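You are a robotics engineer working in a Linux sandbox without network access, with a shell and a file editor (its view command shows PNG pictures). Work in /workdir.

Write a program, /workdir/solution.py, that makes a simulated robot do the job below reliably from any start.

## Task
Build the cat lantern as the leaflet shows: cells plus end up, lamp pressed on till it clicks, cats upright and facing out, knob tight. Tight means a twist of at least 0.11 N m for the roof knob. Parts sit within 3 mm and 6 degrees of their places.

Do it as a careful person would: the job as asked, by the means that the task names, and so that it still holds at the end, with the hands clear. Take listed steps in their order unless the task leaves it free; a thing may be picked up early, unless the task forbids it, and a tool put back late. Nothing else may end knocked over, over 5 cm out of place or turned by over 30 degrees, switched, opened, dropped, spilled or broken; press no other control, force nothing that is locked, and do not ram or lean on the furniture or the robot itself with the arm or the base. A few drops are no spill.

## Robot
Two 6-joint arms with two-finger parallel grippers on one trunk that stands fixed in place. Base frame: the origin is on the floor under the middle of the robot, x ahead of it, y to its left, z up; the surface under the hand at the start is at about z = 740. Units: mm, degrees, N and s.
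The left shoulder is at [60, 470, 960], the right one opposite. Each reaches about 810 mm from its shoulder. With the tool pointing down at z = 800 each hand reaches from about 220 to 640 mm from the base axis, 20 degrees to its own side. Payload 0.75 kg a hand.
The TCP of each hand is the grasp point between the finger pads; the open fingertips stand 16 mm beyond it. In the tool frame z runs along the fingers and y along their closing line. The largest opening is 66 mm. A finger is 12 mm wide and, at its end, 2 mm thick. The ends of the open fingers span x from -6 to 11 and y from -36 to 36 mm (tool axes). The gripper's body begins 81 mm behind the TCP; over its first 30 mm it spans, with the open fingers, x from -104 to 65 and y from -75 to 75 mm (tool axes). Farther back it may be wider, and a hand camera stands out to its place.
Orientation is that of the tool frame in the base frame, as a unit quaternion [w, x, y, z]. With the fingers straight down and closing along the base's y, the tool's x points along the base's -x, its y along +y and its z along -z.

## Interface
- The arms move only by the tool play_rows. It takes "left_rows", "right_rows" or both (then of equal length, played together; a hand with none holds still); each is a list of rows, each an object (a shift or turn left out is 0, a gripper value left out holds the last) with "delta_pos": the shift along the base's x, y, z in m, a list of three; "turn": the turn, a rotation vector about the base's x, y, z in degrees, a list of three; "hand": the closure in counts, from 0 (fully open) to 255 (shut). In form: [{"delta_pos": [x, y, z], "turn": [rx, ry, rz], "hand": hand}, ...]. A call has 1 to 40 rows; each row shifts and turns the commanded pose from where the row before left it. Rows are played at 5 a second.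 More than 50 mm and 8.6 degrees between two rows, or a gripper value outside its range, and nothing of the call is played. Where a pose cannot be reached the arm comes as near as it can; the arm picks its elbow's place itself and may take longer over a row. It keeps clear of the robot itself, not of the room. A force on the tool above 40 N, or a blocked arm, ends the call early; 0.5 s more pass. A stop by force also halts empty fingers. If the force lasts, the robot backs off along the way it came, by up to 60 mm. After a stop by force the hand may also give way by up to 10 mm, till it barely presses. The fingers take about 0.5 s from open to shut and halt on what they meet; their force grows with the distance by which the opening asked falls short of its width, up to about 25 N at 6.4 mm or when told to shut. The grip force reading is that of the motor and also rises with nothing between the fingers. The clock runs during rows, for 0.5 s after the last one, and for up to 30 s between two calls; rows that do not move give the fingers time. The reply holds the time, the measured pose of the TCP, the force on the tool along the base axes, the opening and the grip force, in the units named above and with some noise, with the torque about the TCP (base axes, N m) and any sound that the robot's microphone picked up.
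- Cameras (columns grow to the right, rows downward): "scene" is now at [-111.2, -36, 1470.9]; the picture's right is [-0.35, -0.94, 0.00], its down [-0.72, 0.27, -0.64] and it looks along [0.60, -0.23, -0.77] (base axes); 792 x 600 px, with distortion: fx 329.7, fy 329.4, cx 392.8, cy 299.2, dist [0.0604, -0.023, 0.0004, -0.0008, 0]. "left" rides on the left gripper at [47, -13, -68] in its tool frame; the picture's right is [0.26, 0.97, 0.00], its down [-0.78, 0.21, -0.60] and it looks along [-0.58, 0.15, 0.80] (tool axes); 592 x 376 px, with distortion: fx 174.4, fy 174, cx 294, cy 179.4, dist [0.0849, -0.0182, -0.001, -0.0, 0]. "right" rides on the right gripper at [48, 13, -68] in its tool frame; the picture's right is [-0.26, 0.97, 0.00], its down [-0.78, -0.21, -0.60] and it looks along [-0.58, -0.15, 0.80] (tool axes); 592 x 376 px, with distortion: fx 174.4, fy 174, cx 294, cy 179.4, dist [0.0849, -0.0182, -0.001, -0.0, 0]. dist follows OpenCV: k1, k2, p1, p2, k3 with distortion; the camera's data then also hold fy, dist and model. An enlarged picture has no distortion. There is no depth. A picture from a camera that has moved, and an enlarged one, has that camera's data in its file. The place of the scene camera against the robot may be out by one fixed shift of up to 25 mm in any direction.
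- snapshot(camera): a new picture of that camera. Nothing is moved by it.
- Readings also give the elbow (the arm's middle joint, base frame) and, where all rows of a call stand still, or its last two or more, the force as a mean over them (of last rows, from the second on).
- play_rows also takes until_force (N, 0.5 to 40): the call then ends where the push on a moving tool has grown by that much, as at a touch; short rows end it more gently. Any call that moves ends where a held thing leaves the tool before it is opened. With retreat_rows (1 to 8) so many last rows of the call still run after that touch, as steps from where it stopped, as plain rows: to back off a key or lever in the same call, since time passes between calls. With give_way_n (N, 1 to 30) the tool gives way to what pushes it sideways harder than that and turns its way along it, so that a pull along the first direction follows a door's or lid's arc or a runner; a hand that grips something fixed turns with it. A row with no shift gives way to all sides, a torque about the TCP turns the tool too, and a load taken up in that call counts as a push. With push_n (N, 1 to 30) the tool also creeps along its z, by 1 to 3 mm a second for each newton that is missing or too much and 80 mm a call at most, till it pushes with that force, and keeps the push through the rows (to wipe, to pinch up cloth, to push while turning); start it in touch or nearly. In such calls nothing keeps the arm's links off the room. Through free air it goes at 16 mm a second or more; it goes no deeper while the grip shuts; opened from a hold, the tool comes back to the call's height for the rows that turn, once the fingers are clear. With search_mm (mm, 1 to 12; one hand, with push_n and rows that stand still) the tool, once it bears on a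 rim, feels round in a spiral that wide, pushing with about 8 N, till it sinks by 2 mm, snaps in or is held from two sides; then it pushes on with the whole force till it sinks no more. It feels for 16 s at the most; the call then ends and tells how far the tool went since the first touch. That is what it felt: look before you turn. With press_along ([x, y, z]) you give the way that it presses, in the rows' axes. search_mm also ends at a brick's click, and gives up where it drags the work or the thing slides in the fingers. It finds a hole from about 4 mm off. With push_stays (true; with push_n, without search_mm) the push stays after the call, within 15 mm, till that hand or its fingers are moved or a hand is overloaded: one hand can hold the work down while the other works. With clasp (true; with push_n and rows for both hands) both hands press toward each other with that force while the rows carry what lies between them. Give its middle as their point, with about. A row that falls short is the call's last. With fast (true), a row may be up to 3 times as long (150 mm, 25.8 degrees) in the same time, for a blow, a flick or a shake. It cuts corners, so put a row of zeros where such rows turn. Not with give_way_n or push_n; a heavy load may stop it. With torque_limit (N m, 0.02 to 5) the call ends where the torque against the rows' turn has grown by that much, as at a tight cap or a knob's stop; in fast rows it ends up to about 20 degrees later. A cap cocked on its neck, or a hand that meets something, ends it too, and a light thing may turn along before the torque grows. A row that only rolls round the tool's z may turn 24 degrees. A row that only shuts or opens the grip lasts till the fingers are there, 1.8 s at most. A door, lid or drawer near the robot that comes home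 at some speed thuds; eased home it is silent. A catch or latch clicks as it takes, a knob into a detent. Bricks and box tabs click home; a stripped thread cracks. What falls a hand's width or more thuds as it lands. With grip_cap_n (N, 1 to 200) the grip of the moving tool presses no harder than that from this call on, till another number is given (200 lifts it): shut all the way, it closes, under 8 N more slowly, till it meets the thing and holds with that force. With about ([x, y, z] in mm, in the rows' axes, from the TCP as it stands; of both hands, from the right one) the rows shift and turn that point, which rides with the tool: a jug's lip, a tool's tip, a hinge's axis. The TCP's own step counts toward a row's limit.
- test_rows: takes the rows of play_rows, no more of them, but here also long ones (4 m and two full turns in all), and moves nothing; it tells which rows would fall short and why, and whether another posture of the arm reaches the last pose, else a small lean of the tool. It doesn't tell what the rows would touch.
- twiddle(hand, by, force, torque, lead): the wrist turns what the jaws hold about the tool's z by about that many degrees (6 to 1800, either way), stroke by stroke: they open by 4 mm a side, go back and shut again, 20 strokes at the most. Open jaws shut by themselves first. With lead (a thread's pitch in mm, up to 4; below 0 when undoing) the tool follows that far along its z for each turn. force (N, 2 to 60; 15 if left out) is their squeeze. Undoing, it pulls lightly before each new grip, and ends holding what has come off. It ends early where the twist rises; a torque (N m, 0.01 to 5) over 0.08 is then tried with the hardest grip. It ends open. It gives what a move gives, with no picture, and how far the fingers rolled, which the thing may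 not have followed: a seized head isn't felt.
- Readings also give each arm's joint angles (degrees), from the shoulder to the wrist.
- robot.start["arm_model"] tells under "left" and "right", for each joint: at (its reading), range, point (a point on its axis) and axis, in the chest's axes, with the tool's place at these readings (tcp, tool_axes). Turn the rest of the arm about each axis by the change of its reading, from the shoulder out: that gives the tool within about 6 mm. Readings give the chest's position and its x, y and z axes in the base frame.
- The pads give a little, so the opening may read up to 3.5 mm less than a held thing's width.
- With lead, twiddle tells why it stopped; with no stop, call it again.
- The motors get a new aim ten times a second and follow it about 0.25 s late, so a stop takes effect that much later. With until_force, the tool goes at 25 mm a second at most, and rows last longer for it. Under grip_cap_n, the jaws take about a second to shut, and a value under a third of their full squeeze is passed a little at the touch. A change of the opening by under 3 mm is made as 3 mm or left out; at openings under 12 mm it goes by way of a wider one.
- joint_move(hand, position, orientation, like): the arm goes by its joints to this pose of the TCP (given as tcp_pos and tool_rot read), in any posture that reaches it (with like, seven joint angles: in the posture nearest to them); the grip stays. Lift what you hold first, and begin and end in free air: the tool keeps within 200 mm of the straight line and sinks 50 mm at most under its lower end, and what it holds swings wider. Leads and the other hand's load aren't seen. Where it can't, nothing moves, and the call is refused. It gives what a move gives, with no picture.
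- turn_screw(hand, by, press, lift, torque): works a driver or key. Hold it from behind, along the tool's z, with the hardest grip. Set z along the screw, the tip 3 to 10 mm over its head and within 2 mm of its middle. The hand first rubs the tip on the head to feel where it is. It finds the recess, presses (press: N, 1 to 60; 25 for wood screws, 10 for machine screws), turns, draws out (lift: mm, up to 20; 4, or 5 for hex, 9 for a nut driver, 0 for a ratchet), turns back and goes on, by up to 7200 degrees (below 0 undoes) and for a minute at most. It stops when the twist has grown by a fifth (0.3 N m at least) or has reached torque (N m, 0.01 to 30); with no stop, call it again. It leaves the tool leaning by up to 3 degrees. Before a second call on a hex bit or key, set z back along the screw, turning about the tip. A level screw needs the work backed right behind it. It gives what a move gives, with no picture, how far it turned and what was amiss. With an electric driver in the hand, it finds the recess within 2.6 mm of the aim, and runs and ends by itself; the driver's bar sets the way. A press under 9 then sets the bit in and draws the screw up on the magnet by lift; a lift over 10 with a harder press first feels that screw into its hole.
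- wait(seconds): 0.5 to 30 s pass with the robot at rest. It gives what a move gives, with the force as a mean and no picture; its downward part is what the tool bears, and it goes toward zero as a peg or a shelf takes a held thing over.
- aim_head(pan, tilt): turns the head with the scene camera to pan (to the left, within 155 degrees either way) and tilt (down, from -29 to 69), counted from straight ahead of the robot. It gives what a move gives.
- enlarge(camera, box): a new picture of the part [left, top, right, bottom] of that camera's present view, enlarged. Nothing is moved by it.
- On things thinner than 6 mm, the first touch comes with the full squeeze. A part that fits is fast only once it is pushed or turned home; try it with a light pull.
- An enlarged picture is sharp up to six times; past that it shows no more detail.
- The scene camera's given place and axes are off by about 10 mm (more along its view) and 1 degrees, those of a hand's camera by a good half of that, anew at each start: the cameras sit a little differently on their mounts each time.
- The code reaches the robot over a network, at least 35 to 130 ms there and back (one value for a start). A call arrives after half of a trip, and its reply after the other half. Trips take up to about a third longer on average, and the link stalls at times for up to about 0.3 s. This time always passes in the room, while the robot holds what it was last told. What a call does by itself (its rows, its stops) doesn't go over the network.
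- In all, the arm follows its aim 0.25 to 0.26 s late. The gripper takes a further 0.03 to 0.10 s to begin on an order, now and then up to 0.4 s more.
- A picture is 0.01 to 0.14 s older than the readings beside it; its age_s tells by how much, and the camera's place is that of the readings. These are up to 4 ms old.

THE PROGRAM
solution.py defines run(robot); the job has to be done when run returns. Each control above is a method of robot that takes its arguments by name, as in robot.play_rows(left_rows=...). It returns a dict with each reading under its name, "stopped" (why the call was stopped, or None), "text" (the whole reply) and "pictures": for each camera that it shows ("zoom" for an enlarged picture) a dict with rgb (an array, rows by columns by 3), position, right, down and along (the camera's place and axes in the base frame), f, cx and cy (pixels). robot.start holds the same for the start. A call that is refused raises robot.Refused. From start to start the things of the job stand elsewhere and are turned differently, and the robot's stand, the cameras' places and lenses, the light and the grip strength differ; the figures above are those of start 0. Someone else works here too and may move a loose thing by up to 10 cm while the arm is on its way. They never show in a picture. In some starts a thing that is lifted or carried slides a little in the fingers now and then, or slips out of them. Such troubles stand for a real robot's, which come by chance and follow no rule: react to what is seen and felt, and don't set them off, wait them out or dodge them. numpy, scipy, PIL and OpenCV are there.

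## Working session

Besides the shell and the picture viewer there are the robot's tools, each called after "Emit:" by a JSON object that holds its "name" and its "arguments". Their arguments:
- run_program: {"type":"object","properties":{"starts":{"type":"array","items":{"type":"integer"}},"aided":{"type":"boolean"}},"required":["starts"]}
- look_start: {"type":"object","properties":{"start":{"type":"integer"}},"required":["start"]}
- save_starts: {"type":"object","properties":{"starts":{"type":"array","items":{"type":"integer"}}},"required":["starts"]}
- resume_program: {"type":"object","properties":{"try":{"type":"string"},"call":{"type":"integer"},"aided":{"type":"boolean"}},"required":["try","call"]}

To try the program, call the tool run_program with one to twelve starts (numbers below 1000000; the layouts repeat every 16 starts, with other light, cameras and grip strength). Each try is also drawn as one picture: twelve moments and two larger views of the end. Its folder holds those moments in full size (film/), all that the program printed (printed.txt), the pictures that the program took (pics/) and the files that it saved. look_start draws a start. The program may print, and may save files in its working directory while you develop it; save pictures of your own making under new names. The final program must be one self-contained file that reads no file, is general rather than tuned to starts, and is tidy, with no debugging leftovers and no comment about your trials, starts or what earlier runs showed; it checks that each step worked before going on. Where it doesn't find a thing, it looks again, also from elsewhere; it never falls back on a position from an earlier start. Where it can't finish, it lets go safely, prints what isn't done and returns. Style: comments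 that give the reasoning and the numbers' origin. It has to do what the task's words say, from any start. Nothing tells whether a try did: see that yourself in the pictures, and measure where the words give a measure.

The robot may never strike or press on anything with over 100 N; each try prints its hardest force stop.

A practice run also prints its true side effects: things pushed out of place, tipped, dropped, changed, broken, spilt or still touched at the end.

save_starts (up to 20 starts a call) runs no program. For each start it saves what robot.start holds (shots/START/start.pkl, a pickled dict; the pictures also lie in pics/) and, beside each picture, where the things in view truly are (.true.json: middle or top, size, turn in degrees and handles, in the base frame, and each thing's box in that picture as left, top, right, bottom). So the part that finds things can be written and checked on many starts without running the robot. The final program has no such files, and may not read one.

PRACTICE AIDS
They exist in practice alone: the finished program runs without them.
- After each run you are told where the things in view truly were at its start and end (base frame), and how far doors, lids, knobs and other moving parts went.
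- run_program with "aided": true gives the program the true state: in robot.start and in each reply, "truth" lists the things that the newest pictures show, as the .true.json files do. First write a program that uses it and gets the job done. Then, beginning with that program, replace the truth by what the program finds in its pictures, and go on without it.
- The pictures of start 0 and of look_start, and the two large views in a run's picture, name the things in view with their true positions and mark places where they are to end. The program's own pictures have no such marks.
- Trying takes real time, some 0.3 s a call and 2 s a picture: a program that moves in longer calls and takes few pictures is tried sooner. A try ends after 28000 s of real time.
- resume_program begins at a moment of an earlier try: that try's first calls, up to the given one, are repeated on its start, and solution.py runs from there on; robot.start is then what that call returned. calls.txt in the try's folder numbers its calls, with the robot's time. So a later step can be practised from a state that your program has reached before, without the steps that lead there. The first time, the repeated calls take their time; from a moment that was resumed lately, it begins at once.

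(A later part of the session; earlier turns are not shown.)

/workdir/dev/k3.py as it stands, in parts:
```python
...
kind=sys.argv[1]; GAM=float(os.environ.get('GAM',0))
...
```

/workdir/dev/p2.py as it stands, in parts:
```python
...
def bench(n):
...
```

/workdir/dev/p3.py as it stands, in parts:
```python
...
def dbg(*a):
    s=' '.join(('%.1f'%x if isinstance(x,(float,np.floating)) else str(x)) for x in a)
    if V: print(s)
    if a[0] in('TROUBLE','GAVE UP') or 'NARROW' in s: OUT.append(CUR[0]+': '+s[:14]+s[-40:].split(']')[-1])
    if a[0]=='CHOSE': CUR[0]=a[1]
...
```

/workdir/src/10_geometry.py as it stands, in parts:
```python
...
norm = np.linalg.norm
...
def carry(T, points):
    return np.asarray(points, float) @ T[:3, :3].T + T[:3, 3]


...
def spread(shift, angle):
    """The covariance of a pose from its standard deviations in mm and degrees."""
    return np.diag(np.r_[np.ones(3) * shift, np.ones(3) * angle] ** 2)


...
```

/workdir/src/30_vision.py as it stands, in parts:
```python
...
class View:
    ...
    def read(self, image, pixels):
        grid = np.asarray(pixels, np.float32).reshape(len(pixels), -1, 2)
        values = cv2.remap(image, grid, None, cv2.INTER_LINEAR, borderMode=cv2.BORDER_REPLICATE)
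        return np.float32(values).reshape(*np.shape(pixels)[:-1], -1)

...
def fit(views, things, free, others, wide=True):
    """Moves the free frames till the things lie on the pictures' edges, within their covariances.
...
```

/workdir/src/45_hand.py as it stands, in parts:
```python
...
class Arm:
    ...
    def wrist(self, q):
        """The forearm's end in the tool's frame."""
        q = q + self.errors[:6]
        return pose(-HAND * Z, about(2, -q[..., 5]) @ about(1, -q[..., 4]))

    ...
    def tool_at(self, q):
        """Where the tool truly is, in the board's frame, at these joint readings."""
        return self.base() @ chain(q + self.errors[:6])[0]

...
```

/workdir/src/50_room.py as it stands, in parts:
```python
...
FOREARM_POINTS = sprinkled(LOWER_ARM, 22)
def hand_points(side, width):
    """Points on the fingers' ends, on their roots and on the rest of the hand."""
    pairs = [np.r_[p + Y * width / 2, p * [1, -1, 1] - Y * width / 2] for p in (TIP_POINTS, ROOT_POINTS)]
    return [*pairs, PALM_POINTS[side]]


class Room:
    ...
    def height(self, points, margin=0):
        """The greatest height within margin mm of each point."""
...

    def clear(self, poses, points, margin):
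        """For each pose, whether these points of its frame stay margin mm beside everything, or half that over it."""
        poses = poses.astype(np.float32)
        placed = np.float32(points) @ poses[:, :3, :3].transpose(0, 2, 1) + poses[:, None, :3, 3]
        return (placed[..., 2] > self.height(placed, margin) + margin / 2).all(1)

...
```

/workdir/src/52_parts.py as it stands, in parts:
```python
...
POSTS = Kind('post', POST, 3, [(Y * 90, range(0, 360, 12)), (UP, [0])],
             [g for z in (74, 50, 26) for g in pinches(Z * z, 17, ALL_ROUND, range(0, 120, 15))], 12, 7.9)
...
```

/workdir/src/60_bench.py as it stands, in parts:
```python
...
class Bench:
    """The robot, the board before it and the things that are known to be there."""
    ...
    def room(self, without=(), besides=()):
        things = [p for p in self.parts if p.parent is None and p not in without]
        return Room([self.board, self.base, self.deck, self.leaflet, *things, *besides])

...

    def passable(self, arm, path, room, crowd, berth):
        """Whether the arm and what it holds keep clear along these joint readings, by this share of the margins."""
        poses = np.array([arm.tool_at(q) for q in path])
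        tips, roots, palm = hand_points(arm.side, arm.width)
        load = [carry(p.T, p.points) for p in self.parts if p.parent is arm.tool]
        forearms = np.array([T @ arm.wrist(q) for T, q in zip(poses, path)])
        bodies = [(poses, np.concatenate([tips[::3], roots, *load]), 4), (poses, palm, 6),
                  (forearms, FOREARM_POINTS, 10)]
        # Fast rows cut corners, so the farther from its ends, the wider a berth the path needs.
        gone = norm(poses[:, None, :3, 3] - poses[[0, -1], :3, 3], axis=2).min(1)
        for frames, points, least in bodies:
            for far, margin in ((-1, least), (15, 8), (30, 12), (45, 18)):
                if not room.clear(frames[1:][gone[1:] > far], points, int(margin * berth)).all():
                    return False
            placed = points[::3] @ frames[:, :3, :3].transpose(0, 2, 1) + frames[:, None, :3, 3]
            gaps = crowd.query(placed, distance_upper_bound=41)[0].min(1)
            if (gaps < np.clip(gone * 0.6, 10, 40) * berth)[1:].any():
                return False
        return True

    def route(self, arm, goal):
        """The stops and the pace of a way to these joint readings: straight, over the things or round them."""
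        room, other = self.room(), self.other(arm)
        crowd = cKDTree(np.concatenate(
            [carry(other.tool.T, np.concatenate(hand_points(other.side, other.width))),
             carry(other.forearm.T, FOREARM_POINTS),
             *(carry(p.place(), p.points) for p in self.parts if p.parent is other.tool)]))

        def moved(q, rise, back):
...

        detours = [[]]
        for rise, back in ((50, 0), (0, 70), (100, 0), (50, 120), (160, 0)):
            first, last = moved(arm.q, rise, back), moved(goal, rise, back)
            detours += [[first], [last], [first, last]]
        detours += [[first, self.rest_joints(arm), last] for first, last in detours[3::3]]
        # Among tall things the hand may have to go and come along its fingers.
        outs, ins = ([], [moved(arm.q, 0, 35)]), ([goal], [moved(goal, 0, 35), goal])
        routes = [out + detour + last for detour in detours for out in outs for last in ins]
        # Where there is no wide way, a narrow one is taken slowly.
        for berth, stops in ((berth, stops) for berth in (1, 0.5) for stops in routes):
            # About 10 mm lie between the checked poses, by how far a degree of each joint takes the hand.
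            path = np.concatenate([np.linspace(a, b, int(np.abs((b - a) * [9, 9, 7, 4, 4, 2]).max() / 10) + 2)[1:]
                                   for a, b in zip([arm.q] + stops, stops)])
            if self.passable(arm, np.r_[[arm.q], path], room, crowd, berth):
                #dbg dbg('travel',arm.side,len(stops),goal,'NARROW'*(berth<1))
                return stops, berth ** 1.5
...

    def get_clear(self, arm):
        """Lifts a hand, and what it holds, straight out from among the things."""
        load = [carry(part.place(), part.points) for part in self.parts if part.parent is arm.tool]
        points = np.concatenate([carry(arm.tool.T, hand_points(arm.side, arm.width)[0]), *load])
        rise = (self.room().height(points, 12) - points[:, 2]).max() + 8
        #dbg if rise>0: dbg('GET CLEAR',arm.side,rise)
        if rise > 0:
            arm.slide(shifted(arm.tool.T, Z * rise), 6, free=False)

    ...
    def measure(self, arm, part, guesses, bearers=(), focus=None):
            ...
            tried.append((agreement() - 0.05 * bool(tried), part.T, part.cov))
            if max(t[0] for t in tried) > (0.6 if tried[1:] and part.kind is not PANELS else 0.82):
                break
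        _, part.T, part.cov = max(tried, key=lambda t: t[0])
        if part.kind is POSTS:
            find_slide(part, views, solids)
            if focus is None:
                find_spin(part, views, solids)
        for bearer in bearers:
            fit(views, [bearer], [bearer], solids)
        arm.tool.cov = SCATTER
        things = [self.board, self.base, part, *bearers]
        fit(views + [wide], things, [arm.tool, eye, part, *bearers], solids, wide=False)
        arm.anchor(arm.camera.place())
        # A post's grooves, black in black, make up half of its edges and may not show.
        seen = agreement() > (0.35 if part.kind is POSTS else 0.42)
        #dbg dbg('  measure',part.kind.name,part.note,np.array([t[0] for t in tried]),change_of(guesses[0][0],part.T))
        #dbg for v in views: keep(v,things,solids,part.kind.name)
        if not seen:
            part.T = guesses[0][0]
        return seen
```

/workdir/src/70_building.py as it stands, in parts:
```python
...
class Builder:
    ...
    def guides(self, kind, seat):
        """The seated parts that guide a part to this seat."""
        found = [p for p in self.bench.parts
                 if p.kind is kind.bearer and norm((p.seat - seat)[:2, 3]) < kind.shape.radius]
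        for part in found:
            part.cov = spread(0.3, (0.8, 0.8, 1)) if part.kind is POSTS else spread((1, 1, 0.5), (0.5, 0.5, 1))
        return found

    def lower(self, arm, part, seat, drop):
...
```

```bash
cd /workdir && sed -n 130,276p src/30_vision.py; cat dev/rp.py; cat dev/t3.py; cat dev/cap.py; cat dev/pn.py
```

```text
            e = carry(T, shape.edges)
            facing = ((shape.normals @ T[:3, :3].T) * unit(e[:, :1])).sum(2) < 0
            shows = (facing[:, 0] != facing[:, 1]) | (shape.sharp & facing.any(1))
            ends.append(e[shows & (e[..., 2].max(1) > 20)])
            owner.append(np.full(len(ends[-1]), k))
        ends, owner = np.concatenate(ends), np.concatenate(owner)
        # Cut edges short 20 mm before the camera, then space points evenly in the picture.
        for a, b in ((0, 1), (1, 0)):
            near = ends[:, a, 2] < 20
            part = (20 - ends[near, a, 2:]) / (ends[near, b, 2:] - ends[near, a, 2:])
            ends[near, a] += part * (ends[near, b] - ends[near, a])
        px = view.pixels(ends)
        length = norm(px[:, 1] - px[:, 0], axis=1)
        length[(px < 0).all(1).any(1) | (px > view.size).all(1).any(1)] = 0
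        total = np.cumsum(length)
        along = np.arange(2, total[-1] if len(total) else 0, 4.0)
        edge = np.searchsorted(total, along)
        part = (1 - (total[edge] - along) / length[edge])[:, None]
        pixels = px[edge, 0] * (1 - part) + px[edge, 1] * part
        keep = np.flatnonzero(view.inside(pixels, 6))
        keep = keep[::1 + len(keep) // (2 * most)]
        edge, part, pixels = edge[keep], part[keep], pixels[keep]
        depth = 1 / ((1 - part[:, 0]) / ends[edge, 0, 2] + part[:, 0] / ends[edge, 1, 2])
        solid = things if whole else things + [t for t in others if t not in things] + view.covers
        front = view.cast(view.surfaces(solid)[0], pixels)[0]
        keep = np.flatnonzero(front > depth - 0.3)
        edge = edge[keep]
        self.pixels, self.owner = pixels[keep], owner[edge]
        self.points = view.rays(self.pixels) * depth[keep, None]
        self.normal = unit(px[edge, 1] - px[edge, 0]) @ [[0, 1], [-1, 0]]
        # An edge is found to about 0.4 pixel, and the shapes are true to about 0.1 mm.
        self.noise = np.hypot(0.4, 0.1 * view.f / depth[keep])

    def motion(self, free):
        """How each point moves in the picture with a change of the free frames: points x 2 x 6n."""
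        view, p = self.view, self.points
        lens = np.zeros((len(p), 2, 3))
        lens[:, 0, 0] = lens[:, 1, 1] = view.f / p[:, 2]
        lens[:, :, 2] = -view.f * p[:, :2] / p[:, 2:] ** 2
        columns = []
        for frame in free:
            T = inv(view.camera.place()) @ frame.place()
            sign = np.array([int(t.rides_on(frame)) for t in self.things]) - view.camera.rides_on(frame)
            swing = np.cross(T[:3, :3].T, (p - T[:3, 3])[:, None]).transpose(0, 2, 1) * RAD
            columns.append(np.concatenate([lens @ T[:3, :3], lens @ swing], 2) * sign[self.owner, None, None])
        return np.concatenate(columns, 2)

    def candidates(self, reach):
        """The three clearest edges across each point: their offsets in pixels and their weights."""
        view, steps = self.view, np.arange(-reach - 1, reach + 2)
        spots = self.pixels[:, None] + steps[:, None] * self.normal[:, None]
        n, gx, gy = self.normal[:, None, None], view.read(view.gx, spots), view.read(view.gy, spots)
        slope = (gx * n[..., 0] + gy * n[..., 1]) / 1.5
        across = norm(slope, axis=2)[:, 1:-1]
        aslant = norm(gx * n[..., 1] - gy * n[..., 0], axis=2)[:, 1:-1] / 1.5
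        # The lens blurs light, which goes about as the square of the grey level; so the edge is
        # where that square is steepest.  The grey level itself is steepest nearer the dark side.
        steep = norm(slope * (view.read(view.smooth, spots) + 10), axis=2)
        a, b, c = steep[:, :-2], steep[:, 1:-1], steep[:, 2:]
        peak = (b > a) & (b >= c) & (across > view.faint) & (aslant < 0.6 * across)
        offset = steps[1:-1] + 0.5 * (a - c) / np.minimum(a - 2 * b + c, -1e-6) * peak
        weight = peak * across / (across + 3 * view.faint)
        best = np.argsort(-weight, 1)[:, :3]
        return np.take_along_axis(offset, best, 1), np.take_along_axis(weight, best, 1)

    def agreement(self):
        """Which points have an edge of the picture right under them."""
        if not len(self.pixels):
            return np.zeros(0, bool)
        offset, weight = self.candidates(4)
        return ((weight > 0) & (np.abs(offset) < 0.8 + 1.5 * self.noise[:, None])).any(1)


def block_diagonal(blocks):
    M = np.zeros((6 * len(blocks),) * 2)
    for k, b in enumerate(blocks):
        M[6 * k:6 * k + 6, 6 * k:6 * k + 6] = b
    return M


def search(outlines, free, cov):
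    """The change, within the reach of cov, that brings the outlines nearest to edges of the pictures.

    Many guesses are scored, and the best ones bred, while the tolerated distance shrinks.
    """
    random = np.random.default_rng(0)
    root = np.linalg.cholesky(cov)
    picks = [slice(None, None, 1 + len(o.pixels) // 220) for o in outlines]
    moves = [o.motion(free)[pick] @ root for o, pick in zip(outlines, picks)]
    flat = np.concatenate(moves).reshape(-1, len(cov))
    power, axes = np.linalg.eigh(flat.T @ flat / len(flat))
    swing = np.sqrt(np.maximum(power, 1e-9))
    tolerance = 1.5
    while np.prod(np.maximum(1, 2.5 * swing / tolerance)) > 3000:
        tolerance *= 1.15
    guesses = random.standard_normal((4000, len(cov))) * 1.25 * (swing > 0.3 * tolerance)
    guesses[0] = 0
    while True:
        score = -0.004 * (guesses ** 2).sum(1)
        for o, pick, move in zip(outlines, picks, moves):
            distances = o.view.edge_distances()
            way = np.round(np.arctan2(o.normal[pick, 1], o.normal[pick, 0]) * 8 / np.pi).astype(int) % 8
            u, v = (np.clip(np.float32(guesses) @ np.float32(move[:, k] @ axes).T + o.pixels[pick, k] + 0.5,
                            0, o.view.size[k] - 1).astype(np.int32) for k in (0, 1))
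            near = distances[way, v, u] / np.float32(4 * tolerance)
            score += (1 / (1 + near * near)).sum(1) / (len(flat) / 2)
        best = guesses[np.argsort(-score)[:50]]
        if tolerance <= 1.5:
            return root @ axes @ best[0]
        jitter = np.minimum(0.7 * tolerance / swing, 0.4)
        guesses = np.r_[best, np.repeat(best, 24, 0) + random.standard_normal((1200, len(cov))) * jitter]
        tolerance = max(1.5, 0.7 * tolerance)


def fit(views, things, free, others, wide=True):
    """Moves the free frames till the things lie on the pictures' edges, within their covariances.

    Returns the share of the outline that agrees, the number of its points and the new covariances.
    """
    first = [frame.T for frame in free]
    cov = block_diagonal([frame.cov for frame in free])
    prior = np.linalg.inv(cov)
    information = prior
    for reach in ((0,) if wide else ()) + (6, 3):
        outlines = [o for o in (Outline(view, things, others) for view in views) if len(o.pixels) > 5]
        if not outlines:
            return 0.0, 0, [frame.cov for frame in free]
        if reach == 0:
            step = search(outlines, free, cov)
        else:
            J = np.concatenate([(o.motion(free) * o.normal[..., None]).sum(1) for o in outlines])
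            offset, weight = (np.concatenate(c) for c in zip(*(o.candidates(reach) for o in outlines)))
            noise = np.concatenate([o.noise for o in outlines])[:, None]
            gone = np.concatenate([change_of(T, frame.T) for T, frame in zip(first, free)])
            step = np.zeros(len(cov))
            for slack in np.geomspace(reach / 2.5, reach / 8, 7):
                miss = offset - (J @ step)[:, None]
                like = weight * np.exp(-0.5 * miss ** 2 / (slack ** 2 + noise ** 2))
                # Neighbouring points err alike, so about eight of them count as one.
                share = like / (like.sum(1, keepdims=True) + 0.15) / noise ** 2 / 8
                information = prior + (J * share.sum(1)[:, None]).T @ J
                step = np.linalg.solve(information, J.T @ (share * offset).sum(1) - prior @ gone)
        for k, frame in enumerate(free):
            frame.T = nudged(frame.T, step[6 * k:6 * k + 6])
    agree = ((weight > 0) & (np.abs(offset - (J @ step)[:, None]) < 0.6 + 1.5 * noise)).any(1)
    after = np.linalg.inv(information)
    return agree.mean(), len(agree), [after[k:k + 6, k:k + 6] for k in range(0, len(after), 6)]
# rp.py : replay helper.  G=replay('023_start89') gives the run's own program with a robot that plays its log back
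import sys,glob,pickle,re,os,cv2,time
import numpy as np
np.set_printoptions(precision=2,suppress=True,linewidth=200)
class Stop(BaseException): pass
def replay(run,src=None,verbose=False):
    d=(glob.glob('/workdir/keep/'+run)+glob.glob('/workdir/runs/'+run))[0]
    G={'ALL':[],'dbg':(lambda *a:print(*a)) if verbose else (lambda *a:None),'keep':lambda *a:None,'mark':lambda b:None,'SKIP':[]}
    exec(compile(src or open(d+'/solution.py').read().split('# ---- dev harness')[0],'sol','exec'),G)
    L=pickle.load(open(d+'/log.pkl','rb')); files=sorted(glob.glob(d+'/pics/*_zoom.png'),key=lambda f:int(f.split('/')[-1].split('_')[0]))
    class R:
        start=L[0][2]; n=0; k=0; Refused=KeyError; until=1e9
        def __getattr__(s,name):
            def g(**k):
                if s.n+1>=len(L) or s.n>=s.until: raise Stop()
                s.n+=1; nm,kk,r=L[s.n]
                if nm!=name or (name=='enlarge' and k!=kk): print('differs at',s.n,nm,name,str(k)[:80],str(kk)[:80])
                assert nm==name
                if name=='enlarge': r=dict(r,pictures={'zoom':dict(r['pictures']['zoom'],rgb=cv2.imread(files[s.k])[...,::-1].copy())}); s.k+=1
                return r
            return g
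    G['R']=R(); G['L']=L
    return G
def resume(run,call,src=None,verbose=False):
    """builder with the state saved at a mark, robot playing on from there"""
    G=replay(run,src,verbose); R=G['R']; L=G['L']
    if 'load_state' not in G: exec(open('/workdir/dev/state.py').read(),G)
    S=pickle.load(open(glob.glob('/workdir/runs/'+run)[0]+'/states.pkl','rb'))
    call=max(c for c in S if c<=call); B=G['Builder'](R); G['load_state'](B.bench,S[call])
    R.n=call; R.k=sum(l[0]=='enlarge' for l in L[:call+1])
    return G,B
def current():
    return re.sub(r'(?m)^(\s*)#dbg ',r'\1','\n\n'.join(open(f).read() for f in sorted(glob.glob('/workdir/src/*.py'))))
from rp import *
run=sys.argv[1]
out=open('/workdir/runs/'+run+'/out.txt').read()
first=int(re.search(r'#(\d+) CHOSE panel',out).group(1))
G,B=resume(run,first); globals().update({k:G[k] for k in 'change_of carry Z PANELS POSTS FRAMES STEPS in_order norm inv Outline spread transfer at'.split()})
b=B.bench; fit=G['fit']; D=[]
def myfit(views,things,free,others,wide=True):
    p=things[0]
    if len(things)==1 and getattr(p,'kind',0) is POSTS and p.seat is not None:
        T=p.T; rec=dict(n=G['R'].n,seat=p.seat[:2,3],before=(carry(T,Z*85)-carry(p.seat,Z*85)))
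        for w in (True,False):
            p.T=p.seat; _,_,(cov,)=fit(views,things,free,others,w); J=transfer(at(z=85)); 
            ag=[Outline(v,[p],others).agreement() for v in views]
            rec[w]=dict(dev=carry(p.T,Z*85)-carry(p.seat,Z*85),sd=np.sqrt(np.linalg.eigvalsh((J@cov@J.T)[:2,:2])),ag=[(a.mean() if len(a) else 0,len(a)) for a in ag])
        p.T=T; D.append(rec)
    return fit(views,things,free,others,wide)
G['fit']=myfit
try:
    for kind in (PANELS,FRAMES):
        o=in_order(b,kind,dict(STEPS)[kind])
        while o:
            B.fill(o); o.pop(0)
            for a in b.arms: a.shunned.clear()
except (Stop,AssertionError) as e: print('stop',repr(e))
pickle.dump(D,open('/workdir/keep/lean_%s.pkl'%run,'wb')); print(run,len(D))
# cap.py RUN... : replays runs and pickles every held-panel measurement (views, guesses, result) to keep/pan/RUN.pkl
from rp import *
import copy
os.makedirs('/workdir/keep/pan',exist_ok=True)
for run in sys.argv[1:]:
    G=replay(run); B=G['Bench']; R=G['R']; OUT=[]
    _m,_look=B.measure,B.look; cur=[]
    def look(s,arm,points=None,most=6):
        v=_look(s,arm,points,most); cur.append(R.k-1); return v
    def measure(s,arm,part,guesses,bearers=(),focus=None):
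        cur.clear(); r=_m(s,arm,part,guesses,bearers,focus)
        if part.kind.name=='panel' and part.parent is arm.tool:
            n=3 if focus is not None else 2
            OUT.append(dict(run=run,call=R.n,ks=cur[-n:],pics=[R.__class__.L[R.n-n+1+i][2]['pictures']['zoom'] for i in range(n)] if 0 else [G['L'][R.n-n+1+i][2]['pictures']['zoom'] for i in range(n)],
              side=arm.side,tool=arm.tool.T,cam=arm.camera.T,eye=s.eye.T,guess=guesses[0][0],T=part.T,width=arm.width,seen=r,
              parts=[(p.kind.name,p.place()) for p in s.parts if p is not part],bodies=[[b.place() for b in a.body] for a in s.arms],deck=s.deck.T))
        return r
    B.look,B.measure=look,measure
    try: G['run'](R)
    except (Stop,AssertionError): pass
    pickle.dump(OUT,open('/workdir/keep/pan/%s.pkl'%run,'wb')); print(run,len(OUT),R.n,flush=True)
# pn.py : loads captured held-panel measurements
from all import *
import pickle,glob,sys
np.set_printoptions(precision=2,suppress=True,linewidth=200)
KINDS={k.name:k for k,_ in STEPS}
def load(run):
    d='/workdir/runs/'+run; files=sorted(glob.glob(d+'/pics/*_zoom.png'),key=lambda f:int(f.split('/')[-1].split('_')[0]))
    for m in pickle.load(open('/workdir/keep/pan/%s.pkl'%run,'rb')):
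        m['files']=[files[k] for k in m['ks']]; yield m
def scene(m):
    tool=Frame(m['tool']); cam=Frame(m['cam'],parent=tool); eye=Frame(m['eye'])
    views=[View(dict(p,rgb=cv2.imread(f)[...,::-1].copy()),cam if i else eye) for i,(p,f) in enumerate(zip(m['pics'],m['files']))]
    part=Part(PANELS,m['T']); part.parent=tool
    solids=[Frame(at(),shape=BOARD),Frame(at(),shape=BASE),Frame(m['deck'],shape=DECK),part]+[Part(KINDS[n],T) for n,T in m['parts']]
    for side,Ts in zip(('right','left'),m['bodies']):
        solids+=[Frame(T,shape=s) for T,s in zip(Ts,[*FINGERS,PALMS[side],LOWER_ARM])]
    return views,part,solids
def rate(views,part,solids):
    ag=[Outline(v,[part],solids).agreement() for v in views]; w=[.5,1,1][:len(ag)]
    return np.dot(w,[a.sum() for a in ag])/(np.dot(w,[len(a) for a in ag])+15),[(round(float(a.mean()),2),len(a)) for a in ag if len(a)]
def draw(v,part,solids):
    im=v.smooth.copy(); o=Outline(v,[part],solids,most=1500)
    for q,a in zip(o.pixels,o.agreement()): cv2.circle(im,tuple(np.round(q*8).astype(int)),6,(0,255,0) if a else (255,0,255),-1,cv2.LINE_AA,3)
    return im[...,::-1]
```

```bash
cd /workdir && python - <<'E'
import re
def sub(f,a,b):
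    s=open(f).read(); assert s.count(a)==1,(f,a[:50],s.count(a)); open(f,'w').write(s.replace(a,b))
sub('src/50_room.py','''    def clear(self, poses, points, margin):''','''    def clearance(self, points):
        """How far each point stays from the things beside it and under it, up to 18 mm."""
        return np.max([np.minimum(points[..., 2] - self.height(points, m), m) for m in (2, 4, 6, 9, 13, 18)], 0)

    def clear(self, poses, points, margin):''')
s=open('src/60_bench.py').read()
a=s.index('    def passable(');b=s.index('    def route(')
s=s[:a]+'''    def berths(self, arm, path, room, crowd):
        """How wide a berth the arm and its load keep at each step of a path, as a share of a safe one."""
        poses = np.array([arm.tool_at(q) for q in path])
        forearms = np.array([T @ arm.wrist(q) for T, q in zip(poses, path)])
        load = [carry(p.T, p.points) for p in self.parts if p.parent is arm.tool]
        hand = np.concatenate(hand_points(arm.side, arm.width) + load)
        # Fast rows cut corners, so the farther from its ends, the wider a berth the path needs.
        gone, shares = norm(poses[:, None, :3, 3] - poses[[0, -1], :3, 3], axis=2).min(1), []
        for frames, points, least in ((poses, hand, 6), (forearms, FOREARM_POINTS, 10)):
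            placed = points @ frames[:, :3, :3].transpose(0, 2, 1) + frames[:, None, :3, 3]
            shares.append(room.clearance(placed).min(1) / np.minimum(least + gone / 2, 18))
            # The points of the other arm lie far apart, so a small gap to them counts for less.
            gaps = crowd.query(placed[:, ::3], distance_upper_bound=41)[0].min(1)
            shares.append((gaps / np.clip(gone * 0.6, 10, 40)) ** 2)
        return np.minimum(np.min(shares, 0), 1)[1:]

'''+s[b:]
a=s.index('        routes = [out + detour');b=s.index('    def get_clear(')
s=s[:a]+'''        least, best = np.inf, None
        for stops in (out + detour + last for detour in detours for out in outs for last in ins):
            # About 6 mm lie between the checked poses, by how far a degree of each joint takes the hand.
            path = np.concatenate([np.linspace(a, b, int(np.abs((b - a) * [9, 9, 7, 4, 4, 2]).max() / 6) + 2)[1:]
                                   for a, b in zip([arm.q] + stops, stops)])
            shares = self.berths(arm, np.r_[[arm.q], path], room, crowd)
            # Where there is no wide way, the least narrow one is taken, and slowly.
            risk = ((1 - shares) ** 2).sum()
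            if shares.min() > 0.2 and risk + len(path) / 1000 < least:
                least, best = risk + len(path) / 1000, (stops, max(shares.min(), 0.5) ** 1.5)
                #dbg note=(len(stops),len(path),round(risk,2),round(shares.min(),2),'NARROW'*int(shares.min()<.6))
                if risk < 0.02:
                    break
        #dbg if best: dbg('travel',arm.side,goal,*note)
        return best

'''+s[b:]
open('src/60_bench.py','w').write(s)
sub('src/60_bench.py','''        for bearer in bearers:
            fit(views''','''        for bearer in bearers:
            # A post has only some tenths of a mm of play in its socket, so it is sought there anew each time.
            bearer.T, shift = (bearer.seat, 0.3) if bearer.kind is POSTS else (bearer.T, (1, 1, 0.5))
            bearer.cov = spread(shift, (0.5, 0.5, 1))
            fit(views''')
sub('src/70_building.py','''        found = [p for p in self.bench.parts
                 if p.kind is kind.bearer and norm((p.seat - seat)[:2, 3]) < kind.shape.radius]
        for part in found:
            part.cov = spread(0.3, (0.8, 0.8, 1)) if part.kind is POSTS else spread((1, 1, 0.5), (0.5, 0.5, 1))
        return found
''','''        return [p for p in self.bench.parts
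                if p.kind is kind.bearer and norm((p.seat - seat)[:2, 3]) < kind.shape.radius]
''')
E
grep -n "def spread" -A6 src/10_geometry.py; cd dev; cat p2.py | head -40; time python p3.py 0 8
```

```text
80:def spread(shift, angle):
81-    """The covariance of a pose from its standard deviations in mm and degrees."""
82-    return np.diag(np.r_[np.ones(3) * shift, np.ones(3) * angle] ** 2)
83-
84-
85-def transfer(T):
86-    """The matrix that turns a change of a frame into that of a frame fixed to it at T."""
from all import *
K={k.name:k for k,_ in STEPS}
LEAF=[(176,-24,4),(184,100,6.6),(197,13,10.4),(194,36,4.7),(192,36,6.2),(197,39,-9.6),(159,-30,1.3),(176,96,-5.6),(196,106,-4.1),(167,4,2.4),(172,-20,1.3),(164,-26,-2.2),(191,16,7.8),(184,25,-1),(197,64,-6.4),(162,-12,-2.4)]
def bench(n):
    b=Bench(Fake(n)); o=origin(n); b.deck.T=at(*-o)
    for a in b.arms: a.stand=b.deck.T@a.shoulder; a.q=b.rest_joints(a); a.update()
    b.parts=kit_in_holders()+[Part(K[k],T) for k,T,r in pickle.load(open('lab%d.pkl'%n,'rb'))]
    if n==4: b.parts.append(Part(CELLS,at(124,335)))
    if n==11: b.parts.append(Part(CELLS,at(134,320)))
    if n==13 and sum(p.kind is CELLS for p in b.parts)<3: b.parts.append(Part(CELLS,at(133,262)))
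    b.leaflet=Frame(at(*LEAF[n][:2],-13,LEAF[n][2]),shape=LEAFLET)
    return b
def tilt(G): return '%.0f@%.0f'%(angle_between(G[:3,2],-Z)*(-1 if G[2,0]>0.01 else 1),carry(G,PINCH)[2])
def sim(n,only=None):
    b=bench(n); t0=time.time(); out=[]; passes=0; relays=0
    for kind,seats in STEPS[:int(os.environ.get('N',8))]:
        seats=list(seats); line=[]
        ordered=in_order(b,kind,seats)
        while ordered:
            seat=ordered[0].seat; s=''
            for stage in range(4):
                astray=[p for p in b.parts if p.astray]
                ways=Ways(b,kind,seat,b.room(astray),parking(b,kind) if kind.stands else [])
                try: part,arm,G,w=choose(b,[ways]+ordered[1:])
                except Trouble as e:
                    s+='FAIL(%s)'%[round(float(c.min()),1) for c in ways.hoped[0].values()]; part=[p for p in b.parts if p.kind is kind and p.seat is None][0]; break
                s+=arm.side[0].upper()+tilt(G); pc=pick_efforts(arm,b.room([part]),part); i=np.abs(kind.turns@kind.grips[:,None]-G).sum((2,3)).argmin(); s+='(%.1f)'%pc.ravel()[i]
                part.attach(arm.tool); part.astray=True; again=False
                for hop in range(3):
                    room=b.room(); c,ix=best_of(place_efforts(arm,room,kind,seat,G[None],np.array([w])))
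                    r,st=best_of(ways.relay(arm,G[None],w))
                    m=ways.meeting(arm,G,w,int(hop==0)) if min(c,r)>PASSING else (np.inf,)
                    if m[0]<min(c,r): arm=b.other(arm); _,_,G,w=m; s+='[%.1f]>'%m[0]+arm.side[0].upper()+tilt(G); passes+=1
                    elif r<c: part.parent=None; part.T=ways.spots[st[0]]@kind.turns[st[2]]; s+=' v '; again=True; relays+=1; break
                    else: s+=' =%.1f e%d'%(c,arm.joints(shifted(seat,Z*kind.entry)@kind.turns[ix[1]]@G)[2])+('^%d'%kind.drops[ix[2]] if ix[2] else ''); break
                if not again: break
            line.append(s)
            part.parent=None; part.T=seat; part.seat=seat; part.astray=False; ordered.pop(0)
        out.append(kind.name[:4]+': '+', '.join(line))
    if kind is KNOBS:
0 84s {'pass': 1, 'strokes': [(152, 7), (320, 0), (320, 0)], 'wring': (0, array([ 50.,  34.,  64.,   0.,  81., -10.]), array([-0.1,  0. , -0. , -0. ,  0. , 11.9]))} sim 912 []
8 70s {'pass': 6, 'strokes': [(96, 7), (320, 0), (320, 0)], 'wring': (0, array([46., 43., 49.,  0., 88., -9.]), array([-0.1,  0. , -0. ,  0. ,  0. , 11.9]))} sim 941 []
real	2m34.789s
user	2m32.925s
sys	0m1.351s
```

```bash
cd /workdir/dev && (V=1 python p3.py 1 2 3 4 5 6 7 > /tmp/dry_a.txt 2>&1 &) ; V=1 timeout 570 python p3.py 9 10 11 12 13 14 15 > /tmp/dry_b.txt 2>&1; grep -hE '^[0-9]+ [0-9]+s' /tmp/dry_a.txt /tmp/dry_b.txt | sed 's/array//g' | cut -c1-20,150-600
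```

```text
1 64s {'pass': 8, 's, 12.1]))} sim 1045 []
2 65s {'pass': 4, 's)} sim 937 []
3 74s {'pass': 4, 's)} sim 882 []
4 67s {'pass': 3, 's)} sim 966 ['cell: travel left [- 4 248 2.0 0.3 NARROW']
5 69s {'pass': 1, 's sim 793 ['panel: travel right [ 2 69 1.0 0.2 NARROW']
6 68s {'pass': 6, 's, 12.1]))} sim 1012 []
7 69s {'pass': 3, 'ssim 853 []
9 69s {'pass': 2, 'ssim 857 ['panel: travel right [ 2 69 1.0 0.2 NARROW']
10 68s {'pass': 1, '1, 12.1]))} sim 814 []
11 80s {'pass': 9, ' sim 1048 []
12 72s {'pass': 3, '))} sim 838 []
13 78s {'pass': 8, '} sim 1012 []
14 57s {'pass': 6, '.9]))} sim 906 []
15 70s {'pass': 3, '))} sim 839 []
```

```bash
cd /workdir/dev && grep -h '^travel' /tmp/dry_a.txt /tmp/dry_b.txt | sed 's/.*\] //' | python -c "
import sys,numpy as np
A=np.array([[float(x) for x in l.split()[:4]] for l in sys.stdin]); print(len(A)); print(np.unique(A[:,0],return_counts=True)); print(np.unique(A[:,3],return_counts=True)); print(np.percentile(A[:,1],[50,90,99,100])); print(A[A[:,3]<.75])"; grep -B12 -A6 NARROW /tmp/dry_a.txt | grep -v "^  \(down\|line\|reached\)" | head -60
```

```text
958
(array([1., 2., 3., 4.]), array([474, 206, 258,  20]))
(array([0.2, 0.3, 0.6, 0.7, 0.8, 0.9, 1. ]), array([  2,   1,   1,  16,   2,  71, 865]))
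[ 80. 112. 126. 248.]
[[2.00e+00 9.30e+01 2.00e-01 7.00e-01]
 [3.00e+00 6.60e+01 2.00e-01 7.00e-01]
 [2.00e+00 1.22e+02 1.00e-01 7.00e-01]
 [4.00e+00 2.48e+02 2.00e+00 3.00e-01]
 [2.00e+00 6.90e+01 2.00e-01 7.00e-01]
 [2.00e+00 6.90e+01 1.00e+00 2.00e-01]
 [2.00e+00 6.90e+01 3.00e-01 6.00e-01]
 [2.00e+00 6.90e+01 2.00e-01 7.00e-01]
 [2.00e+00 6.90e+01 1.00e+00 2.00e-01]
 [2.00e+00 8.80e+01 2.00e-01 7.00e-01]
 [2.00e+00 6.00e+01 1.00e-01 7.00e-01]
 [3.00e+00 7.50e+01 2.00e-01 7.00e-01]
 [2.00e+00 9.30e+01 2.00e-01 7.00e-01]
 [3.00e+00 6.60e+01 2.00e-01 7.00e-01]
 [2.00e+00 1.22e+02 1.00e-01 7.00e-01]
 [3.00e+00 7.50e+01 2.00e-01 7.00e-01]
 [1.00e+00 1.12e+02 3.00e-01 7.00e-01]
 [2.00e+00 9.30e+01 2.00e-01 7.00e-01]
 [3.00e+00 6.60e+01 2.00e-01 7.00e-01]
 [2.00e+00 1.22e+02 1.00e-01 7.00e-01]]
gripped knob 26.6 [-0.  0.  0.  0.  0. -0.] 0
KNOB 7.5 0.0 lean 16.0 True
  twist 1 [  0.14   0.19 177.31] 0
SEATED knob [0. 0. 0. 0. 0. 0.]
travel right [ -5.7  -29.96 116.7    1.    83.31  -5.73] 1 96 0.0 1.0 
3 74s {'pass': 4, 'strokes': [(24, 30), (120, 25), (120, 25)], 'wring': (16, array([49., 37., 60.,  2., 67., -7.]), array([ 1.2,  0. , -0. , -4. ,  0. , 14.3]))} sim 882 []
CHOSE cell [124.  335.   25.1] left tilt 5.0 [ 0.  0. 45.]
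travel left [-21.87  54.68  42.16   1.9   78.52 -22.18] 1 127 0.0 1.0 
gripped cell 14 [ 0.  0.  0.  0. -0. -0.] 0
bring left inf 0 5.4 inf
travel left [-56.72  47.14  59.54  -0.31  68.32   3.38] 4 248 2.0 0.3 NARROW
SET DOWN cell [ 0.  0. -1.  0. -0.  0.] 0
CHOSE cell [-121.93   79.07   25.1 ] right tilt 15.0 [ 0. -0. 41.]
travel left [  5.7  -29.96 116.7   -1.    83.31   5.73] 1 113 0.0 1.0 
travel right [56.3  36.85 78.04  1.25 50.14 -4.38] 1 101 0.0 1.0 
gripped cell 14 [ 0.  0.  0. -0. -0. -0.] 0
--
travel right [ 32.47  40.85  49.05  23.97  82.8  -74.04] 2 54 0.0 1.0 
gripped knob 26.6 [-0.  0. -0. -0. -0.  0.] 0
KNOB 7.5 0.0 lean 25.0 False
STROKE right 120 [ -0.    0.  148.8] [ 49.92  40.78  56.2  -23.56  73.26  69.84] 0 0 None
travel right [41.21 33.63 59.24  2.55 71.32 -9.27] 1 27 0.0 1.0 
gripped knob 26.6 [-0. -0.  0.  0. -0. -0.] 0
KNOB 7.5 0.0 lean 16.0 True
  twist 1 [  0.15   0.18 177.31] 0
SEATED knob [ 0. -0.  0.  0.  0.  0.]
travel right [ -5.7  -29.96 116.7    1.    83.31  -5.73] 1 96 0.0 1.0 
4 67s {'pass': 3, 'strokes': [(64, 30), (120, 25), (120, 25)], 'wring': (16, array([41., 37., 60.,  3., 67., -9.]), array([ 1.2, -0.1,  0.2, -4. , -0.2, 14.3]))} sim 966 ['cell: travel left [- 4 248 2.0 0.3 NARROW']
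CHOSE cell [-53.11 298.94  25.27] right tilt 30.0 [-0. -0. 41.]
travel right [65.72 44.6  68.48 -3.96 37.15  7.39] 1 112 0.0 0.9 
gripped cell 14 [ 0.  0. -0.  0.  0. -0.] 0
bring right 1.5 0 4.8 inf
travel right [  29.9    23.12   97.48   33.84   63.89 -106.56] 3 76 0.0 1.0 
--
gripped post 17 [ 0.  0. -0.  0. -0.  0.] 0
bring right 0.1 0 inf inf
travel right [46.25 28.07 91.6  -0.19 53.33  1.35] 2 42 0.0 1.0 
SEATED post [0. 0. 0. 0. 0. 0.]
CHOSE panel [ 48.61 245.    35.47] right tilt 37.0 [ 0.  0. 61.]
travel right [ 44.93  48.41  60.5   35.7   50.27 -62.52] 2 69 1.0 0.2 NARROW
gripped panel 3.0 [-0. -0.  0.  0. -0. -0.] 0
bring right 2.7 0 inf inf
travel right [ 57.94  25.46  85.32 -39.14  72.33 101.29] 3 63 0.0 1.0 
--
travel right [  41.47   16.49   85.09    0.     78.42 -158.53] 1 107 0.0 1.0 
gripped knob 26.6 [-0. -0. -0. -0. -0. -0.] 0
KNOB 7.5 0.0 lean 0.0 False
STROKE right 320 [ -0.    0.  148.8] [ 41.17  18.55  90.12  -0.    71.33 161.17] 0 0 None
travel right [41.38 17.74 83.21  0.   79.04 -8.62] 1 57 0.0 1.0 
gripped knob 26.6 [ 0. -0.  0. -0.  0. -0.] 0
KNOB 7.5 0.0 lean 0.0 True
  twist 1 [  2.19   2.6  176.8 ] 0
SEATED knob [-0.  0.  0.  0.  0.  0.]
travel right [ -5.7  -29.96 116.7    1.    83.31  -5.73] 1 72 0.0 1.0 
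5 69s {'pass': 1, 'strokes': [(168, 15), (320, 0), (320, 0)], 'wring': (0, array([41., 20., 88.,  0., 72., -9.]), array([-0.1,  0. , -0. ,  0. , -0. , 11.9]))} sim 793 ['panel: travel right [ 2 69 1.0 0.2 NARROW']
CHOSE cell [-42.11 322.81  25.48] left tilt 7.0 [-0. -0. 41.]
travel left [-35.87  27.65  93.11   0.88  52.29  -6.67] 1 87 0.0 1.0 
gripped cell 14 [ 0.  0.  0. -0.  0.  0.] 0
bring left inf 0 3.9 inf
travel left [-56.97  46.75  61.23  -0.41  65.03   3.18] 3 50 0.0 1.0 
```

```bash
cd /workdir/dev && cat > t4.py <<'E'
src=open('p3.py').read().split("for n in map(int,sys.argv[1:]):")
exec(src[0])
_r=Bench.route; _b=Bench.berths; ALLS=[]
def berths(s,arm,path,room,crowd):
    r=_b(s,arm,path,room,crowd); ALLS.append((path,r)); return r
def route(s,arm,goal):
    ALLS.clear(); t=time.time(); r=_r(s,arm,goal); TT.append(time.time()-t)
    if r is None or r[1]<.4:
        room=s.room()
        print('goal',goal,len(ALLS))
        print([(len(p),round(float(((1-x)**2).sum()),1),round(float(x.min()),2)) for p,x in ALLS])
        p,x=min((a for a in ALLS if a[1].min()>.2),key=lambda a:((1-a[1])**2).sum()+len(a[0])/1000)
        for q,sh in zip(p[1:],x):
            if sh<1:
                T=arm.tool_at(q); P=hand_points(arm.side,arm.width)
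                print(q,T[:3,3],'%.2f'%sh,[float(room.clearance(carry(T,pp)).min()) for pp in P],float(room.clearance(carry(T@arm.wrist(q),FOREARM_POINTS)).min()))
    return r
TT=[]
Bench.route,Bench.berths=route,berths
exec("for n in map(int,sys.argv[1:]):"+src[1]); print(np.percentile(TT,[50,90,100]),sum(TT))
E
(python t4.py 4 > /tmp/a4.txt &) ; python t4.py 5; cat /tmp/a4.txt
```

```text
goal [ 44.93  48.41  60.5   35.7   50.27 -62.52] 84
[(39, 13.3, -0.96), (41, 11.4, -0.89), (46, 1.1, 0.22), (46, 1.1, 0.22), (47, 0.8, 0.2), (47, 0.8, 0.2), (51, 1.1, 0.22), (51, 1.1, 0.22), (49, 10.9, -0.85), (61, 10.9, -0.85), (53, 1.1, 0.22), (65, 1.1, 0.22), (50, 0.8, 0.2), (62, 0.8, 0.2), (54, 1.1, 0.22), (66, 1.1, 0.22), (56, 1.0, 0.22), (56, 1.0, 0.22), (56, 1.1, 0.22), (56, 1.1, 0.22), (46, 9.7, -0.82), (46, 9.7, -0.82), (50, 1.1, 0.22), (50, 1.1, 0.22), (57, 1.0, 0.22), (57, 1.0, 0.22), (57, 1.1, 0.22), (57, 1.1, 0.22), (57, 0.8, 0.2), (57, 0.8, 0.2), (61, 1.1, 0.22), (61, 1.1, 0.22), (62, 9.2, -0.72), (75, 9.2, -0.72), (66, 1.1, 0.22), (79, 1.1, 0.22), (62, 0.8, 0.2), (75, 0.8, 0.2), (66, 1.1, 0.22), (79, 1.1, 0.22), (72, 0.8, 0.2), (72, 0.8, 0.2), (76, 1.1, 0.22), (76, 1.1, 0.22), (61, 3.1, 0.09), (62, 3.1, 0.09), (65, 1.1, 0.22), (66, 1.1, 0.22), (72, 0.8, 0.2), (73, 0.8, 0.2), (76, 1.1, 0.22), (77, 1.1, 0.22), (70, 1.0, 0.21), (70, 1.0, 0.21), (74, 1.1, 0.22), (74, 1.1, 0.22), (92, 6.4, -0.41), (105, 6.4, -0.41), (96, 1.1, 0.22), (109, 1.1, 0.22), (92, 1.0, 0.21), (105, 1.0, 0.21), (96, 1.1, 0.22), (109, 1.1, 0.22), (205, 0.8, 0.2), (217, 0.8, 0.2), (209, 1.1, 0.22), (221, 1.1, 0.22), (209, 1.0, 0.22), (209, 1.0, 0.22), (209, 1.1, 0.22), (209, 1.1, 0.22), (213, 0.8, 0.2), (226, 0.8, 0.2), (217, 1.1, 0.22), (230, 1.1, 0.22), (218, 0.8, 0.2), (219, 0.8, 0.2), (222, 1.1, 0.22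), (223, 1.1, 0.22), (240, 1.0, 0.21), (253, 1.0, 0.21), (244, 1.1, 0.22), (257, 1.1, 0.22)]
[46.26 25.74 91.4  -0.19 55.86  1.36] [ -1.04  53.   115.24] 0.21 [2.0, 18.0, 18.0] 18.0
[46.26 25.39 90.57 -0.19 57.04  1.35] [ -0.16  53.91 121.9 ] 0.46 [5.810351352128663, 18.0, 18.0] 18.0
[46.26 25.04 89.73 -0.18 58.22  1.35] [  0.64  54.74 128.6 ] 0.75 [12.185788622079798, 18.0, 18.0] 18.0
5 70s {'pass': 1, 'strokes': [(168, 15), (320, 0), (320, 0)], 'wring': (0, array([41., 20., 88.,  0., 72., -9.]), array([-0.1,  0. , -0. ,  0. , -0. , 11.9]))} sim 793 ['panel: travel right [ 2 69 1.0 0.2 NARROW']
[0.08 0.99 4.12] 20.8421950340271
goal [-56.72  47.14  59.54  -0.31  68.32   3.38] 84
[(54, 230.6, -3.82), (59, 162.7, -2.91), (58, 121.7, -3.03), (63, 76.8, -1.88), (62, 76.7, -2.64), (67, 48.3, -1.52), (64, 78.8, -2.64), (69, 50.4, -1.52), (60, 126.8, -2.85), (63, 126.8, -2.85), (64, 58.2, -1.4), (67, 58.2, -1.4), (68, 31.0, -1.02), (71, 31.0, -1.02), (70, 33.2, -1.02), (73, 33.2, -1.02), (61, 52.7, -2.24), (66, 25.3, -1.11), (63, 53.9, -2.24), (68, 26.5, -1.11), (63, 104.7, -2.76), (63, 104.7, -2.76), (67, 40.3, -0.78), (67, 40.3, -0.78), (70, 7.2, 0.07), (70, 7.2, 0.07), (72, 8.4, 0.07), (72, 8.4, 0.07), (66, 35.0, -1.66), (71, 13.4, -0.46), (66, 34.9, -1.66), (71, 13.4, -0.46), (68, 70.5, -2.62), (71, 70.5, -2.62), (72, 22.4, -0.72), (75, 22.4, -0.72), (80, 2.9, 0.22), (83, 2.9, 0.22), (80, 2.9, 0.22), (83, 2.9, 0.22), (75, 8.0, -0.05), (80, 3.6, 0.11), (75, 7.6, -0.05), (80, 3.2, 0.18), (80, 41.7, -2.29), (84, 41.7, -2.29), (84, 12.0, -0.57), (88, 12.0, -0.57), (101, 3.5, 0.11), (105, 3.5, 0.11), (101, 3.1, 0.18), (105, 3.1, 0.18), (71, 9.6, -0.33), (76, 2.5, 0.33), (71, 10.1, -0.33), (76, 3.0, 0.22), (86, 47.9, -2.35), (90, 47.9, -2.35), (90, 12.9, -0.6), (94, 12.9, -0.6),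 (103, 2.2, 0.33), (107, 2.2, 0.33), (103, 2.7, 0.22), (107, 2.7, 0.22), (255, 2.4, 0.5), (258, 2.4, 0.5), (257, 4.5, 0.33), (260, 4.5, 0.33), (249, 2.0, 0.33), (249, 2.0, 0.33), (251, 3.2, 0.22), (251, 3.2, 0.22), (256, 2.9, 0.22), (259, 2.9, 0.22), (256, 2.9, 0.22), (259, 2.9, 0.22), (266, 3.5, 0.11), (270, 3.5, 0.11), (266, 3.1, 0.18), (270, 3.1, 0.18), (277, 2.2, 0.33), (281, 2.2, 0.33), (277, 2.7, 0.22), (281, 2.7, 0.22)]
[-21.78  56.24  41.03   1.9   78.09 -22.09] [126.11 334.79  86.21] 0.72 [7.8652265973844635, 18.0, 18.0] 18.0
[-21.81  55.65  40.27   1.89  79.44 -22.08] [125.61 334.65  96.18] 0.38 [9.0, 18.0, 18.0] 18.0
[-21.84  55.06  39.51   1.89  80.8  -22.07] [124.92 334.58 106.15] 0.33 [18.0, 18.0, 18.0] 18.0
[-21.87  54.46  38.75   1.88  82.15 -22.06] [124.05 334.57 116.12] 0.33 [18.0, 18.0, 18.0] 18.0
[-21.91  53.87  37.99   1.88  83.51 -22.04] [122.99 334.64 126.09] 0.33 [18.0, 18.0, 18.0] 18.0
[-21.94  53.28  37.23   1.88  84.86 -22.03] [121.75 334.79 136.04] 0.50 [18.0, 18.0, 18.0] 18.0
4 68s {'pass': 3, 'strokes': [(64, 30), (120, 25), (120, 25)], 'wring': (16, array([41., 37., 60.,  3., 67., -9.]), array([ 1.2, -0.1,  0.2, -4. , -0.2, 14.3]))} sim 966 ['cell: travel left [- 4 248 2.0 0.3 NARROW']
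[0.06 0.52 3.28] 16.542738676071167
```

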